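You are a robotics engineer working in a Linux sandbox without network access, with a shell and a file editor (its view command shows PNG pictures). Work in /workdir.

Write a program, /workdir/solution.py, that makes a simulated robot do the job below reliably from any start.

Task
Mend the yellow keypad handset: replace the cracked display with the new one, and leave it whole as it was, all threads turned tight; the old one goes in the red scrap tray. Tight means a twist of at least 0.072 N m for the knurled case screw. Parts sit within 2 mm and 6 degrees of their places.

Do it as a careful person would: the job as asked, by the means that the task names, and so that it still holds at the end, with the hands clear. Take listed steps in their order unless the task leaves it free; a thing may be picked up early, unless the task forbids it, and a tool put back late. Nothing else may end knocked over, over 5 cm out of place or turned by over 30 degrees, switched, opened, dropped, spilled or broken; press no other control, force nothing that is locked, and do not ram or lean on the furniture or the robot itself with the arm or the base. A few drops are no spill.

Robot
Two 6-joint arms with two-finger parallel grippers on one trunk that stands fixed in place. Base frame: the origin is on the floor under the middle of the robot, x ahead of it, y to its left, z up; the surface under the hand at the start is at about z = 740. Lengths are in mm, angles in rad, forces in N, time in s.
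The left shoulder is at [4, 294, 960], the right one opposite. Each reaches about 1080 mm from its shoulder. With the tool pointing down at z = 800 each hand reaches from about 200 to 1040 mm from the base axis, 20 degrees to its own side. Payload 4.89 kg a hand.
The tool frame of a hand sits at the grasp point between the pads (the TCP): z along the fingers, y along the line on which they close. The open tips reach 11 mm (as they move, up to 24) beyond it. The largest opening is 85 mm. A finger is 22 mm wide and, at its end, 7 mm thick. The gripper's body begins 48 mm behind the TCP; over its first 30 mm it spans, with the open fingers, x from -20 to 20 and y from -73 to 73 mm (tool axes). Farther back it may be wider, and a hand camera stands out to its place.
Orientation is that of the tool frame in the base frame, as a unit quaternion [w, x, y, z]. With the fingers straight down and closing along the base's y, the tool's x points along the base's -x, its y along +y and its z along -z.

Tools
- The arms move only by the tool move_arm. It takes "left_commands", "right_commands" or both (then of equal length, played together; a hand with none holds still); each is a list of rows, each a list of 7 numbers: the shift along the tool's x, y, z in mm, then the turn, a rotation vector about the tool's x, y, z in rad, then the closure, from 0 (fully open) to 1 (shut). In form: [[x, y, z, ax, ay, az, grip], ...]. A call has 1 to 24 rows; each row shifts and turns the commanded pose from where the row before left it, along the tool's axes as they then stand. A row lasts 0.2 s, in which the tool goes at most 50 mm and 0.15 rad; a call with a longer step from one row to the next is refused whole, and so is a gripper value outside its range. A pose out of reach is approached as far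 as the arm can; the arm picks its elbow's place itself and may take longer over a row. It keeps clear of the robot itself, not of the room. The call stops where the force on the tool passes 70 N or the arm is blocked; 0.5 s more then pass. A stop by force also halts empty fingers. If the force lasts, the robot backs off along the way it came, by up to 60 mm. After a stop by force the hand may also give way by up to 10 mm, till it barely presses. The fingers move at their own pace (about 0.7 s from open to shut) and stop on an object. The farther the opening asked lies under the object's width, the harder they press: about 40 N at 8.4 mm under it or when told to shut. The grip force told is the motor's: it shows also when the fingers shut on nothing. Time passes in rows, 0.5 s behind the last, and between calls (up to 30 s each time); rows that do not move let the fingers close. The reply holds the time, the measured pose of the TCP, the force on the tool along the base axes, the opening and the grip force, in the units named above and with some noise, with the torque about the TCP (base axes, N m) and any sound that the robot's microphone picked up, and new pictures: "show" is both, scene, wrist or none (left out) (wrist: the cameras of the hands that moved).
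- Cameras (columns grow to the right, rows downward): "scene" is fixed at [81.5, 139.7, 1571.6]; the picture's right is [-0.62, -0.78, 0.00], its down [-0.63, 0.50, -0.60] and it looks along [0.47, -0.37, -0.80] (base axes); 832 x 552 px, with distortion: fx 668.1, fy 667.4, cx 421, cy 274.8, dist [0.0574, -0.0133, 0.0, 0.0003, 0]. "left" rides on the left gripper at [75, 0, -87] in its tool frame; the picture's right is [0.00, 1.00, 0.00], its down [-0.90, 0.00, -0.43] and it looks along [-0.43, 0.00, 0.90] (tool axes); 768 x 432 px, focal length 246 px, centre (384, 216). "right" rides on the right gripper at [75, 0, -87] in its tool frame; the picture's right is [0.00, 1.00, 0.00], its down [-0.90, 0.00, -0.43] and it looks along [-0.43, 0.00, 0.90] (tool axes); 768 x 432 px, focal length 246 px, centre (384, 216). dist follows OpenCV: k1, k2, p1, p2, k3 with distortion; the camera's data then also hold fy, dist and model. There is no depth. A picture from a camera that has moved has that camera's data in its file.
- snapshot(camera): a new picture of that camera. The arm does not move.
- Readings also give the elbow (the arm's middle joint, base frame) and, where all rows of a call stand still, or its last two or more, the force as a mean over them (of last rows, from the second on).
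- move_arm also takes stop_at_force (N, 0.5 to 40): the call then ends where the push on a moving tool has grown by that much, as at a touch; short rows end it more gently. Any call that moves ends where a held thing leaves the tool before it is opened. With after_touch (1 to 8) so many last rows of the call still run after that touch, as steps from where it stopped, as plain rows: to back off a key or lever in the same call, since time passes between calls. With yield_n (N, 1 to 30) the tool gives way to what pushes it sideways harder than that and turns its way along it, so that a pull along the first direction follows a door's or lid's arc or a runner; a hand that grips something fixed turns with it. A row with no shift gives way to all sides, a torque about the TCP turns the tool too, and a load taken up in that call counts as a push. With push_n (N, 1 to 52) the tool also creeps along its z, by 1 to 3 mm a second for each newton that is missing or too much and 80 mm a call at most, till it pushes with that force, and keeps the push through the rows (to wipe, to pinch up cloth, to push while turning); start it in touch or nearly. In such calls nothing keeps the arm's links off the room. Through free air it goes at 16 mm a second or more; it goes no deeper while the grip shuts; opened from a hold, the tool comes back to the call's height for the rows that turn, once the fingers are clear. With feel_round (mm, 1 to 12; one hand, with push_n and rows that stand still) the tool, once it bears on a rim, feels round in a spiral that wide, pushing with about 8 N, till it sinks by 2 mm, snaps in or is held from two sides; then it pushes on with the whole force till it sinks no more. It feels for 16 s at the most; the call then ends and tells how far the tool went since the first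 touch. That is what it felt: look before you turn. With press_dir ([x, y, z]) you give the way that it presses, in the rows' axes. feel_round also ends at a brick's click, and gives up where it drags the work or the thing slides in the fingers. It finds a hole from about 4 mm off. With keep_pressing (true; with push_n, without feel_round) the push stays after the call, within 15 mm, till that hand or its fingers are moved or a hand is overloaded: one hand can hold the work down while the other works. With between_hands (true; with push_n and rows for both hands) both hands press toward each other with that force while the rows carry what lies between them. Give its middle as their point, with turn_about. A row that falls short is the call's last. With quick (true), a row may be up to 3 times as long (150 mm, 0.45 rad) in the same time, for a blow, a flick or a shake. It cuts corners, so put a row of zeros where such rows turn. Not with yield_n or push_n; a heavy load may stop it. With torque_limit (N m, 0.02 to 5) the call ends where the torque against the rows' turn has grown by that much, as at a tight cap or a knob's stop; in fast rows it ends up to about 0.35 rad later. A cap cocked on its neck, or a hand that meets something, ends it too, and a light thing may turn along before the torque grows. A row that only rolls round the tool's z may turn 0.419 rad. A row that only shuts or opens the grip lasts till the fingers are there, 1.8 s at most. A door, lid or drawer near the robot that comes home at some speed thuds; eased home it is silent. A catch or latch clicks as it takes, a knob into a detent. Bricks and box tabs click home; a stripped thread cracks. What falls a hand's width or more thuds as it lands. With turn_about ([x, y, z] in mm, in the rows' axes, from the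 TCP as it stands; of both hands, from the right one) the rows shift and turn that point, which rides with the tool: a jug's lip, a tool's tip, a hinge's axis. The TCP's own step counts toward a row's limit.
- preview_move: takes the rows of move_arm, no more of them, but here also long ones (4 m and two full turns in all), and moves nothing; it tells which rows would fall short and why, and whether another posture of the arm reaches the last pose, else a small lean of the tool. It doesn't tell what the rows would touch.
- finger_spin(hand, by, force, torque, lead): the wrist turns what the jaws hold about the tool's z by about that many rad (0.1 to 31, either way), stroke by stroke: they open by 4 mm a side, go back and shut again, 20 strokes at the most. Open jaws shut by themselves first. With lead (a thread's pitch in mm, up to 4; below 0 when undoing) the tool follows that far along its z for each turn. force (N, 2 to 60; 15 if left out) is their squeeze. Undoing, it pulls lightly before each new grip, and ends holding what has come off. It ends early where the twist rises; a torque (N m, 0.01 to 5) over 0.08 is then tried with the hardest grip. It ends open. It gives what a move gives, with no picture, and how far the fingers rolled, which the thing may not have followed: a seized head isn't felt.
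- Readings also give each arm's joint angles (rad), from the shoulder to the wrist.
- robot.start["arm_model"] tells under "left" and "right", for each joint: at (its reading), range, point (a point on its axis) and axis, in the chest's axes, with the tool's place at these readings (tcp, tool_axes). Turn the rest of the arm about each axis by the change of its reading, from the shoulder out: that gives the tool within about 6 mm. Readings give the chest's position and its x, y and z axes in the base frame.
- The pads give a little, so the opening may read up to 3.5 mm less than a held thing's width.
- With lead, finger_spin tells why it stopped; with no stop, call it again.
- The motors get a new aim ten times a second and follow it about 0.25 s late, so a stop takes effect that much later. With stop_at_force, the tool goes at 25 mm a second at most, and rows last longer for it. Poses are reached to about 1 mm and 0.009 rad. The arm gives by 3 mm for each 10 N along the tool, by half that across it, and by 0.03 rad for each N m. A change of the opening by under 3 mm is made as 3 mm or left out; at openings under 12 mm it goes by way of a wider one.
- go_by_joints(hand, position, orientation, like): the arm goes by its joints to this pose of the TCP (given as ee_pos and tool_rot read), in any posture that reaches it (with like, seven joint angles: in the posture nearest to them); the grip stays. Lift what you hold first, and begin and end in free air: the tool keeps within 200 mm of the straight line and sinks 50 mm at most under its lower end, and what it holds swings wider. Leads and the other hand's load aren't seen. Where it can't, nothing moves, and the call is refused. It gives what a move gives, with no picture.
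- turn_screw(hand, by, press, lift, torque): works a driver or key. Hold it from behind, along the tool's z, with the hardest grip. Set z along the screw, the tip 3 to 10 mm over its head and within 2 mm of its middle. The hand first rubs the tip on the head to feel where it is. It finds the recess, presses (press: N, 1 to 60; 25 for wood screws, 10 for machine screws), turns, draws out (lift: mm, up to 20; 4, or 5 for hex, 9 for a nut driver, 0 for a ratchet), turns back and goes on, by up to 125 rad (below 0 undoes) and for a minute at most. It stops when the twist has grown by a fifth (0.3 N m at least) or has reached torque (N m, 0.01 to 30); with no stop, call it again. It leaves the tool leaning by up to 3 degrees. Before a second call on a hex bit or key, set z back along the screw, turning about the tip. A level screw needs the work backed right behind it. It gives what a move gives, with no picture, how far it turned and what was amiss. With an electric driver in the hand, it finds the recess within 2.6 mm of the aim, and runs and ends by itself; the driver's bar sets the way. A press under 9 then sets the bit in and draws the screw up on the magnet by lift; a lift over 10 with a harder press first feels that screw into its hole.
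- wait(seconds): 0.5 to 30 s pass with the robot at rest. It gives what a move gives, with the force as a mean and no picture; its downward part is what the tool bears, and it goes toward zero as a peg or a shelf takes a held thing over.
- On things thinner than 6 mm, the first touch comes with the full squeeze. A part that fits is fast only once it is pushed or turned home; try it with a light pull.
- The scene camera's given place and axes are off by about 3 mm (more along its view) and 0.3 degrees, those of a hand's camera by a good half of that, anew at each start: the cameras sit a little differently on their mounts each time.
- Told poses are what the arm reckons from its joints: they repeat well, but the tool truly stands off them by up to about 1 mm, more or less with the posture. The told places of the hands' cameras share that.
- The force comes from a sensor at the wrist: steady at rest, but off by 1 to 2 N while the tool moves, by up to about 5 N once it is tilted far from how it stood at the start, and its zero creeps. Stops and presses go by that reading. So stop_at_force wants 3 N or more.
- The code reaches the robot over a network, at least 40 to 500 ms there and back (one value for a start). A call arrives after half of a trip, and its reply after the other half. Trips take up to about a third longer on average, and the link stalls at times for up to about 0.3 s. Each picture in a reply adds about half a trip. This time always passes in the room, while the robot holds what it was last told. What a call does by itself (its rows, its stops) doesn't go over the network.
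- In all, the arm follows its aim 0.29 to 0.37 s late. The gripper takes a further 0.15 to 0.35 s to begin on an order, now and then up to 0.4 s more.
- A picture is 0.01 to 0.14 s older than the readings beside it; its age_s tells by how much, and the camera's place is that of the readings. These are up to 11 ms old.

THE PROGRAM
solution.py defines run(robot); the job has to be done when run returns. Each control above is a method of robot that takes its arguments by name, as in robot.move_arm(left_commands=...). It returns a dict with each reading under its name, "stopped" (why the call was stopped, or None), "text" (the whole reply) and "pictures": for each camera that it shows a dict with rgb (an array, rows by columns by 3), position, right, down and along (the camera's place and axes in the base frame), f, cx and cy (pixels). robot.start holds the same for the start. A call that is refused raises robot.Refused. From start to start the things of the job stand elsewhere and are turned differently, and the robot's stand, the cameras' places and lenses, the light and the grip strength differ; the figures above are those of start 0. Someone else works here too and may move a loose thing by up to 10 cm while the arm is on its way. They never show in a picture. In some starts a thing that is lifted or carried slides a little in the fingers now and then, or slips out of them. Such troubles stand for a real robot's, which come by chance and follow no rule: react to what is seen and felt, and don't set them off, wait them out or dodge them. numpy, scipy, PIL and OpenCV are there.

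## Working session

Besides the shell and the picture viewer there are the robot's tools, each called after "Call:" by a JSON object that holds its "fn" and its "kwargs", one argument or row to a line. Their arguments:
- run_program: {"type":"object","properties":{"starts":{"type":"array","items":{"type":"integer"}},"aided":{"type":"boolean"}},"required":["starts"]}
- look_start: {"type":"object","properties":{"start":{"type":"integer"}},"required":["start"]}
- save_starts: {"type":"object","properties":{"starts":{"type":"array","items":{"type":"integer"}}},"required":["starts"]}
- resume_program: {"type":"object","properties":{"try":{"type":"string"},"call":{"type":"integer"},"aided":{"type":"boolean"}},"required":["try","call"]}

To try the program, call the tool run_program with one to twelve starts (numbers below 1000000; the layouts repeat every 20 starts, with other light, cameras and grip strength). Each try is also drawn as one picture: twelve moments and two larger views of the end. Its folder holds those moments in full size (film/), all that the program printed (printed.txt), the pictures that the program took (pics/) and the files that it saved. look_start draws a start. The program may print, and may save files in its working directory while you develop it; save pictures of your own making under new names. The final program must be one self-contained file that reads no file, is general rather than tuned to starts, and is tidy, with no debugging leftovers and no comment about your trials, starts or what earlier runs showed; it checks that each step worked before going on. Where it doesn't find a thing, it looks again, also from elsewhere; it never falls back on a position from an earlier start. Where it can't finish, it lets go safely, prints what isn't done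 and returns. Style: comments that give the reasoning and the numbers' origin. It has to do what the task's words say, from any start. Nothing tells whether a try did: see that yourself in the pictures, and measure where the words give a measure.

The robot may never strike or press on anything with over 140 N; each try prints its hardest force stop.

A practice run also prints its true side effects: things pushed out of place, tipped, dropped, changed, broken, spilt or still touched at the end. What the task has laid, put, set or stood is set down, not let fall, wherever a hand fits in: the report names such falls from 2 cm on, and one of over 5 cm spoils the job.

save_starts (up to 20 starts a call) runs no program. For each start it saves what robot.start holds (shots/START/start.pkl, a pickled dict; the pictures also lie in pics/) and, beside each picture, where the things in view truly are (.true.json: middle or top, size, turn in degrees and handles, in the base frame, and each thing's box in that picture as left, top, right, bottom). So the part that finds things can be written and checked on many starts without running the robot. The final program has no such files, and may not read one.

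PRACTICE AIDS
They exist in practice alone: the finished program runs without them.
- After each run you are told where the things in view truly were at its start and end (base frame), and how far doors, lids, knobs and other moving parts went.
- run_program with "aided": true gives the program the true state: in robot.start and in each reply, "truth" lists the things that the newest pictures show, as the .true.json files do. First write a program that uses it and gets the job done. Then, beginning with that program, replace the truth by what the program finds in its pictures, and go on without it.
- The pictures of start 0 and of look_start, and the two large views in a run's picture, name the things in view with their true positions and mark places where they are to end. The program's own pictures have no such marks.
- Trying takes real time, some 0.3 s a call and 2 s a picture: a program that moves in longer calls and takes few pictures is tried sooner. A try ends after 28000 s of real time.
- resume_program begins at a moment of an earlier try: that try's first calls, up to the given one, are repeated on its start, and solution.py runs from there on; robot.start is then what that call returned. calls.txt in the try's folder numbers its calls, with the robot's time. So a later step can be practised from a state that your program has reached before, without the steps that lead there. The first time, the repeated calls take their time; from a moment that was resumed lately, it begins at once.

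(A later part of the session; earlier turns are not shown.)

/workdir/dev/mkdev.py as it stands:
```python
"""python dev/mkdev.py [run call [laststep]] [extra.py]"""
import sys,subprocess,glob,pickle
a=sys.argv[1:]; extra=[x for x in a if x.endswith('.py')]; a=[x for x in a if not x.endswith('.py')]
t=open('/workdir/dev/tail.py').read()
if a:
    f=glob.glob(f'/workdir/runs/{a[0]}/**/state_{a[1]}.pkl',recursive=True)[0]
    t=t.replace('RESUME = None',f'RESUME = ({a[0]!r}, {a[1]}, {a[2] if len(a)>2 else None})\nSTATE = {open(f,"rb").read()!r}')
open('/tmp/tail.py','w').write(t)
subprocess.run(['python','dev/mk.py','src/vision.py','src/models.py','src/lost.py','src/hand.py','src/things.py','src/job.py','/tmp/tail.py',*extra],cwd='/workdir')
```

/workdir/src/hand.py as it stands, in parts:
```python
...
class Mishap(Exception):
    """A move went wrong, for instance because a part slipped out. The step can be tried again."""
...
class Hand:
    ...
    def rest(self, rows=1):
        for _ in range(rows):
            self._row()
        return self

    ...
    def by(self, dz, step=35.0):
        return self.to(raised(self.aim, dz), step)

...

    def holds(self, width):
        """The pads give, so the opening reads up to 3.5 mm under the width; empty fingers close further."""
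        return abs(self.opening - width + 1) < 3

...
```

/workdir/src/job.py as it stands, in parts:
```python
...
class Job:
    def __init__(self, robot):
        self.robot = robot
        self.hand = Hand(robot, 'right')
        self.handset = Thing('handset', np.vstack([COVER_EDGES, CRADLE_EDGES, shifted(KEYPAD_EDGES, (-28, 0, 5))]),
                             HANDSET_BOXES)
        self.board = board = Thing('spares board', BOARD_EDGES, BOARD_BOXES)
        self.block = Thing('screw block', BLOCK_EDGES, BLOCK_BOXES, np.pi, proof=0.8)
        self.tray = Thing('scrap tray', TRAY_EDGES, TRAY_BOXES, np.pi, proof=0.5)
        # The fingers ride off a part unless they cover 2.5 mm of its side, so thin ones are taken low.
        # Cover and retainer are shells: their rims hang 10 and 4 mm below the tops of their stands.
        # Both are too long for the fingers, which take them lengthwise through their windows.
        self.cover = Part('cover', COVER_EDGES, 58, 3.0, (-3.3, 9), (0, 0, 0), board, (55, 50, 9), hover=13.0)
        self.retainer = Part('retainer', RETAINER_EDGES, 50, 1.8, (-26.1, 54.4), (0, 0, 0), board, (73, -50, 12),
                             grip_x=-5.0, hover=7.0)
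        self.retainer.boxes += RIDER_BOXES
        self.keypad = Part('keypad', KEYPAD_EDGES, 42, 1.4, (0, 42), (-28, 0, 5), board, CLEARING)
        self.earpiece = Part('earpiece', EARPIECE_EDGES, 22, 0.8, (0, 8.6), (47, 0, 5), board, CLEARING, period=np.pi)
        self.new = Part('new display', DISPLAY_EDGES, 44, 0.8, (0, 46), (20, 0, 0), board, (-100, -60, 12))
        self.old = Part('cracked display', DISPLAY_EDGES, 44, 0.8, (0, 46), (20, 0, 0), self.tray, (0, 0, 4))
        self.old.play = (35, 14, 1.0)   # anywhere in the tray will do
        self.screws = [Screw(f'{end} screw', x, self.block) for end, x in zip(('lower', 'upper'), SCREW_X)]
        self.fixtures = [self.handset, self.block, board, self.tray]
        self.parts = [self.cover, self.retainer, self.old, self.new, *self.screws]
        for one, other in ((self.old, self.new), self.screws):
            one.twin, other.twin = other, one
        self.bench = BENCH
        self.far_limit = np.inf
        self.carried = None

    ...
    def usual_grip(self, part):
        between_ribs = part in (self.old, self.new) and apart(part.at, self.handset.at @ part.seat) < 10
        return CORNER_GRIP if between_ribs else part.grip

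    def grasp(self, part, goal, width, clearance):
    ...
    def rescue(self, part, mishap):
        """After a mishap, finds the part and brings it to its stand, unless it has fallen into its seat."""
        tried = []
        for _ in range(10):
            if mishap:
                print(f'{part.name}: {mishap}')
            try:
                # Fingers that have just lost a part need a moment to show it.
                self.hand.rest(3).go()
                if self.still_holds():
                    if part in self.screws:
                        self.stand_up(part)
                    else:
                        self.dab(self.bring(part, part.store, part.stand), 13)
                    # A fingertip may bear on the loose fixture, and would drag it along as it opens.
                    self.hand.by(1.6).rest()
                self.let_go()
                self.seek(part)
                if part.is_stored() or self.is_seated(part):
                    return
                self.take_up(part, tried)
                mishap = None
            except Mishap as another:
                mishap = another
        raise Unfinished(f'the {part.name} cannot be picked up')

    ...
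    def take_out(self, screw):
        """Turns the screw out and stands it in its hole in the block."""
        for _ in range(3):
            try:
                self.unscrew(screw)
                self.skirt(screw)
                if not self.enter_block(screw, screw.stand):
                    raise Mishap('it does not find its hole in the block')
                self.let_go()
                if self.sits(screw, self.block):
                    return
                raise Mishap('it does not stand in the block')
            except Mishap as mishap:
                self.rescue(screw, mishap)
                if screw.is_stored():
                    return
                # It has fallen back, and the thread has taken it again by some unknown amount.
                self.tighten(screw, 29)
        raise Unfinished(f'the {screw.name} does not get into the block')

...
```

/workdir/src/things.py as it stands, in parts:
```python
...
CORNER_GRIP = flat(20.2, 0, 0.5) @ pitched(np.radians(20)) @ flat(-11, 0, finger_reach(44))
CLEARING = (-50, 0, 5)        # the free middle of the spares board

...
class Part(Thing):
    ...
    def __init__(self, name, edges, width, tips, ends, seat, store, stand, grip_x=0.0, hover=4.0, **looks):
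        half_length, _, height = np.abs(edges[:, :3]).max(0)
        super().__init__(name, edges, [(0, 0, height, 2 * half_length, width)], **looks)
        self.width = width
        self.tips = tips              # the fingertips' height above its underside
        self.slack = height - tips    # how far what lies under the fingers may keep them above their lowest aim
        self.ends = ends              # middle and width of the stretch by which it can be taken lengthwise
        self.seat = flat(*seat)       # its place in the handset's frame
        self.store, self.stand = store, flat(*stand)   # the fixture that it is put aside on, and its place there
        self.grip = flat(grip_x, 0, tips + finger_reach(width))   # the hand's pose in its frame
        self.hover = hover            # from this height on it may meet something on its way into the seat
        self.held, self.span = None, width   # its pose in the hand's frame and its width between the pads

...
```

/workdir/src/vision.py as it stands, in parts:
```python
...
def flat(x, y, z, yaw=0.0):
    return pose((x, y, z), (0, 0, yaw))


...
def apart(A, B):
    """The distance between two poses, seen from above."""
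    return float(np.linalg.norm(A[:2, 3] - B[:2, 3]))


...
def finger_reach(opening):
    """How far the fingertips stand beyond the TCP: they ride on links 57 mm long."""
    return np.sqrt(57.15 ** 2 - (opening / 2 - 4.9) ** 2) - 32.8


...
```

View /tmp/m.png

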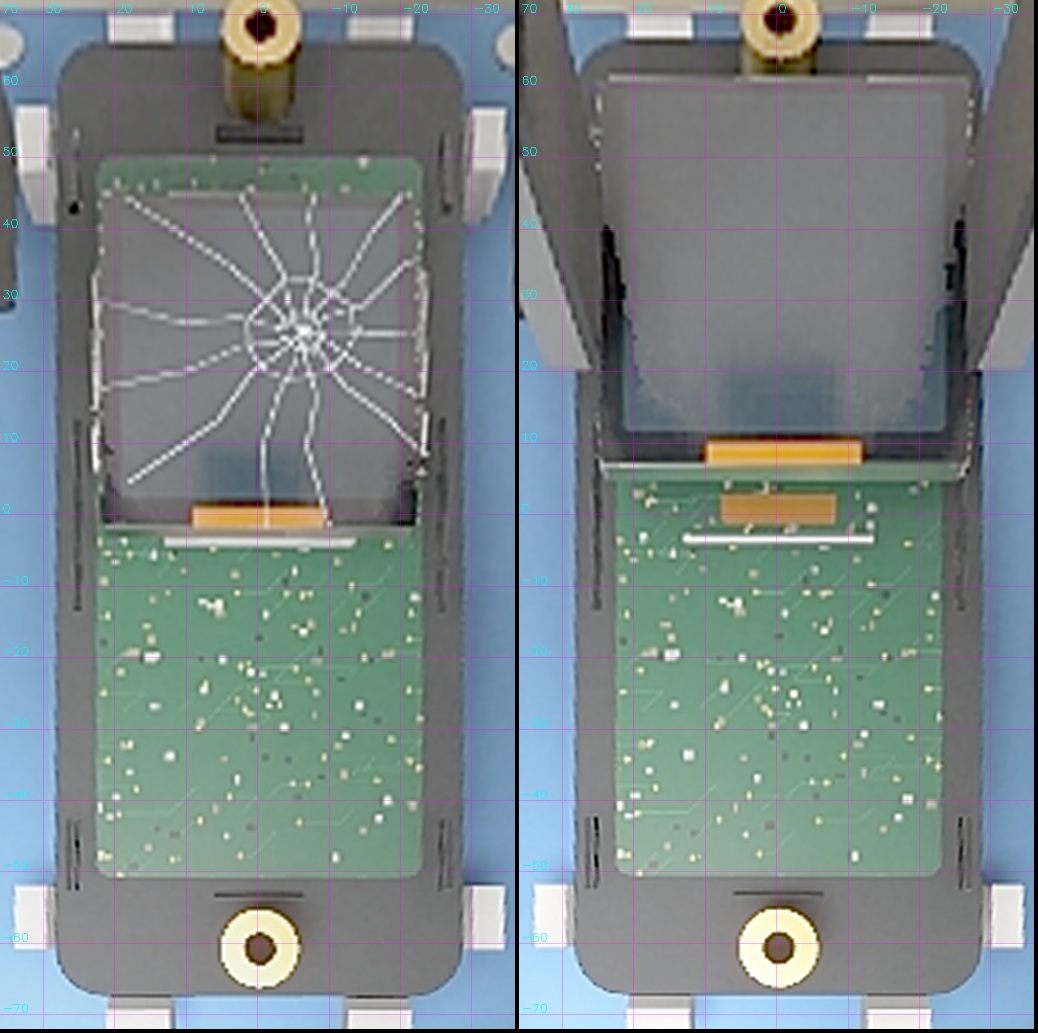

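```bash
cd /workdir; grep -n "it does not stand in the block" -B42 -A12 runs/057_start90/debug.txt | sed -E 's/(new display|keypad|iece capsule|lay retainer|front cover|cked display|d scrap tray|spares board|handset body)[^;]*;?//g' | cut -c1-200
```

```text
69-   enter [  0.     0.   -25.71] [  0.35   0.23 -25.71] [  0.     0.   -25.04]
70-#36 t=101.9 dab<enter_block<take_out<take_out_screws n=3 [535.40 -430.00 786.40 | 0 -2 4] F=[0.6, 0.2, -0.4] Tz=0.01 w=13.6 ff=38.8 q7=-0.311 
71-#37 t=104.4 lower<dab<enter_block<take_out n=8 [535.40 -429.90 778.00 | 0 -2 4] F=[0.3, -0.2, 0.2] Tz=0.04 w=13.6 ff=39.0 q7=-0.311 ['stopped in row 8 (right hand): the force on the tool changed by
72-#38 t=105.9 press<dab<enter_block<take_out n=3 [535.50 -429.90 778.00 | 0 -2 4] F=[-0.35, -0.03, 2.57] Tz=0.04 w=13.6 ff=39.0 q7=-0.311 
73-#39 t=108.5 locate<sits<take_out n=7 [535.20 -429.80 812.60 | 0 -2 -6] F=[-0.25, -0.24, -0.57] Tz=-0.01 w=24.8 ff=0.0 q7=-0.302 
74-#40 PIC look<look<locate<sits<take_out
75-      truth:      d case screw 535,-430,753 y57 t0; d case screw 695,-260,774 y0 t0;  screw block 535,-410,746 y0 t0;  
76-      fit SCREW_EDGES ['LEVEL'] [535.68 -429.87 752.55 | 0 -0 0] q=1.00 d=[0.16 0.11 -0.01 | 0 -0 0]
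77-#41 t=112.3 visit<unscrew<take_out n=13 [697.00 -259.50 811.80 | -2 0 -1574] F=[-0.5, 0.0, -0.1] Tz=0.03 w=22.0 ff=0.1 q7=1.616 
78-#42 PIC look<look<visit<unscrew<take_out
79-      truth:      d case screw 535,-430,753 y57 t0; d case screw 695,-260,774 y0 t0;     screw block 535,-410,746 y0 t0
80-      fit COVER_EDGES ['LEVEL'] [634.88 -259.29 762.63 | -0 0 -2] q=0.98 d=[-0.81 0.57 0.07 | -0 0 -0]
81-#43 t=115.5 unscrew<take_out<take_out_screws n=10 [695.90 -260.10 799.50 | -0 6 -2905] F=[0.01, -0.34, 0.37] Tz=0.02 w=22.0 ff=0.0 q7=2.944 
82-#44 t=120.3 unscrew<take_out<take_out_screws n=16 [696.00 -259.60 800.00 | -6 0 2985] F=[-0.5, -1.3, 2.5] Tz=0.0 w=13.6 ff=39.1 q7=-2.943 
83-#45 t=124.9 unscrew<take_out<take_out_screws n=17 [695.90 -259.50 799.70 | -3 -3 -2905] F=[0.2, -0.4, -0.6] Tz=0.04 w=22.4 ff=0.0 q7=2.948 
84-#46 t=129.5 unscrew<take_out<take_out_screws n=16 [695.90 -259.50 800.40 | -3 0 2995] F=[-0.7, -1.0, 1.6] Tz=0.0 w=13.6 ff=38.8 q7=-2.953 
85-#47 t=134.1 unscrew<take_out<take_out_screws n=17 [695.80 -259.40 800.10 | -0 6 -2909] F=[0.0, -0.5, -0.8] Tz=0.02 w=22.0 ff=0.1 q7=2.95 
86-#48 t=138.8 unscrew<take_out<take_out_screws n=16 [695.80 -259.70 800.70 | -3 -0 2985] F=[0.5, 0.3, -0.3] Tz=0.01 w=13.6 ff=38.9 q7=-2.944 
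87-#49 t=143.6 unscrew<take_out<take_out_screws n=17 [695.80 -259.60 800.90 | -3 -3 -2909] F=[-0.2, -0.5, -0.2] Tz=0.01 w=22.4 ff=0.0 q7=2.951 
88-#50 t=148.0 unscrew<take_out<take_out_screws n=16 [695.70 -259.90 801.50 | 0 6 2991] F=[-0.3, -0.6, -0.3] Tz=0.0 w=13.6 ff=38.3 q7=-2.95 
89-#51 t=152.6 unscrew<take_out<take_out_screws n=17 [695.90 -259.60 801.20 | 3 6 -2907] F=[0.0, -0.2, -0.3] Tz=0.01 w=22.4 ff=0.0 q7=2.948 
90-#52 t=157.3 unscrew<take_out<take_out_screws n=16 [695.90 -259.50 801.90 | -3 -3 2993] F=[-0.1, -0.9, -0.1] Tz=0.0 w=13.6 ff=39.1 q7=-2.951 
91-#53 t=161.8 unscrew<take_out<take_out_screws n=17 [695.90 -259.40 801.80 | 3 6 -2911] F=[-0.2, -0.7, -0.1] Tz=0.03 w=22.4 ff=0.1 q7=2.951 
92-#54 t=166.4 unscrew<take_out<take_out_screws n=16 [696.10 -259.30 802.10 | -3 0 2989] F=[-0.1, -0.1, -0.7] Tz=0.0 w=13.6 ff=39.3 q7=-2.948 
93-#55 t=168.5 unscrew<take_out<take_out_screws n=6 [696.00 -259.30 805.80 | -3 0 2987] F=[-0.47, 0.04, -0.63] Tz=0.0 w=13.6 ff=38.6 q7=-2.946 
94-#56 t=173.3 bring<enter_block<take_out n=20 [535.20 -390.40 813.40 | 4 -0 4] F=[0.7, 0.1, -0.2] Tz=0.0 w=13.6 ff=38.6 q7=-0.227 
95-#57 PIC look<bring<enter_block<take_out<take_out_screws
96-      truth:      d case screw 535,-430,753 y57 t0; d case screw 535,-390,789 y56 t0;  screw block 535,-410,746 y0 t0;   
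97-      fit SCREW_EDGES ['UPRIGHT'] [536.08 -390.37 787.69 | 4 0 4] q=1.00 d=[0.88 -0.08 -0.00 | 0 0 -0]
98-      fit BLOCK_EDGES ['LEVEL'] [535.63 -410.07 740.58 | -0 -0 -4] q=1.00 d=[0.12 -0.09 0.02 | -0 -0 -4]
99-#58 t=175.7 dab<enter_block<take_out<take_out_screws n=6 [535.30 -383.50 789.20 | 4 -0 -6] F=[-0.2, -0.7, 0.3] Tz=0.03 w=13.6 ff=39.4 q7=-0.204 
100-#59 t=177.9 lower<dab<enter_block<take_out n=9 [535.60 -383.40 782.90 | 4 -0 -6] F=[-0.4, 0.2, 0.6] Tz=0.02 w=13.6 ff=38.8 q7=-0.204 ['stopped in row 7 (right hand): the force on the tool changed 
101-#60 t=179.3 press<dab<enter_block<take_out n=3 [535.60 -383.40 782.90 | 4 -0 -6] F=[-0.97, 0.09, 2.82] Tz=0.02 w=13.6 ff=38.8 q7=-0.204 
102-   enter [  0.     0.   -25.71] [  0.88  -0.08 -25.71] [  0.     0.   -24.34]
103-#61 t=180.8 dab<enter_block<take_out<take_out_screws n=3 [535.90 -390.10 785.70 | 4 -0 -6] F=[0.0, 0.2, -0.2] Tz=0.0 w=13.6 ff=38.8 q7=-0.218 
104-#62 t=183.2 lower<dab<enter_block<take_out n=8 [535.30 -390.20 777.10 | 4 -0 -6] F=[0.1, 0.2, 0.4] Tz=0.03 w=13.6 ff=38.9 q7=-0.218 ['stopped in row 8 (right hand): the force on the tool changed b
105-#63 t=184.7 press<dab<enter_block<take_out n=3 [535.30 -390.20 777.10 | 2 -2 -6] F=[-0.51, 0.06, 2.67] Tz=0.04 w=13.6 ff=38.4 q7=-0.218 
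106-#64 t=187.2 locate<sits<take_out n=7 [535.50 -390.20 812.80 | 2 -2 -6] F=[-0.28, -0.07, -0.78] Tz=0.01 w=24.8 ff=0.2 q7=-0.218 
107-#65 PIC look<look<locate<sits<take_out
108-      truth:      d case screw 535,-434,753 y57 t0; d case screw 535,-394,753 y56 t0;  screw block 535,-414,746 y0 t0;   
109-      fit SCREW_EDGES ['LEVEL'] [535.53 -390.21 752.56 | -0 0 -4] q=0.44 d=[-0.17 -0.14 0.00 | -0 0 0]
110-      fit SCREW_EDGES ['LEVEL'] [535.39 -394.29 752.55 | 0 -0 -4] q=1.00 d=[0.39 -0.21 -0.01 | 0 -0 0]
111:>>> upper screw: it does not stand in the block
112-#66 t=188.9 rescue<take_out<take_out_screws n=3 [535.50 -390.20 812.80 | 2 -2 -6] F=[-0.14, -0.06, -0.86] Tz=0.0 w=24.8 ff=0.1 q7=-0.218 
113-#67 t=193.0 inspect<_insp<seek n=10 [535.50 -394.10 812.90 | 2 0 1571] F=[-0.2, 0.1, -0.5] Tz=-0.01 w=85.2 ff=0.1 q7=-1.801 
114-#68 PIC look<inspect<_insp<seek<rescue
115-      truth:      d case screw 535,-434,753 y57 t0; d case screw 535,-394,753 y56 t0;  screw block 535,-414,746 y0 t0;   
116-#69 t=196.2 inspect<_insp<seek n=10 [535.60 -394.20 812.90 | -2 2 -1571] F=[0.0, 0.1, -0.9] Tz=0.0 w=85.2 ff=0.1 q7=1.339 
117-#70 PIC look<inspect<_insp<seek<rescue
118-      truth:      d case screw 535,-434,753 y57 t0; d case screw 535,-394,753 y56 t0;  screw block 535,-414,746 y0 t0;   
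119-#71 t=198.6 inspect<_insp<seek n=6 [535.60 -394.30 812.40 | -4 0 0] F=[-0.6, -0.1, -0.1] Tz=0.03 w=85.2 ff=0.1 q7=-0.23 
120-#72 PIC look<inspect<_insp<seek<rescue
121-      truth:      d case screw 535,-434,753 y57 t0; d case screw 535,-394,753 y56 t0;  screw block 535,-414,746 y0 t0;   
122-   inspect upper screw [ 535.24 -394.19  752.99    0.     -0.      0.01] tilt 1.977030900238183e-06 0.986017258693438
123-#73 t=202.8 take_up<rescue<take_out<take_out_screws n=1 [535.30 -394.30 832.00 | -4 -2 -2] F=[-0.6, 0.3, -0.9] Tz=0.01 w=85.2 ff=0.1 q7=-0.229 
```

```bash
cd /workdir; python - <<'E'
def edit(f, pairs):
    s=open(f).read()
    for a,b in pairs:
        assert s.count(a)==1,(f,s.count(a),a)
        s=s.replace(a,b)
    open(f,'w').write(s)
edit('src/job.py',[
("""                    # A fingertip may bear on the loose fixture, and would drag it along as it opens.
                    self.hand.by(1.6).rest()
""","""                    self.hand.ease()
"""),
("""                    raise Mishap('it does not find its hole in the block')
""","""                    raise Mishap('it does not find its hole in the block')
                self.hand.ease()
"""),
("""        between_ribs = part in (self.old, self.new) and apart(part.at, self.handset.at @ part.seat) < 10
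        return CORNER_GRIP if between_ribs else part.grip
""","""        return part.seat_grip if apart(part.at, self.handset.at @ part.seat) < 10 else part.grip
"""),
("""        self.old.play = (35, 14, 1.0)   # anywhere in the tray will do
""","""        self.old.play = (35, 14, 1.0)   # anywhere in the tray will do
        self.old.seat_grip = self.new.seat_grip = CORNER_GRIP
        self.retainer.seat_grip = GAP_GRIP
"""),
])
edit('src/things.py',[
("""CLEARING = ""","""# A finger that pinches a rib lifts the whole handset. Beside the retainer, x = -43 to -13 is free of ribs.
GAP_GRIP = flat(-28, 0, 1.6 + finger_reach(50))
CLEARING = """),
("""        self.hover = hover ""","""        self.seat_grip = self.grip    # the same for taking it out of its seat, where ribs may be in the way
        self.hover = hover """),
])
edit('src/hand.py',[
("""    def holds(self, width):""","""    def ease(self):
        \"\"\"Takes a press back: a fingertip that bears on something loose would drag it along as it opens.\"\"\"
        return self.by(1.6).rest()

    def holds(self, width):"""),
])
E
python dev/mkdev.py
```

```text
(no output)
```

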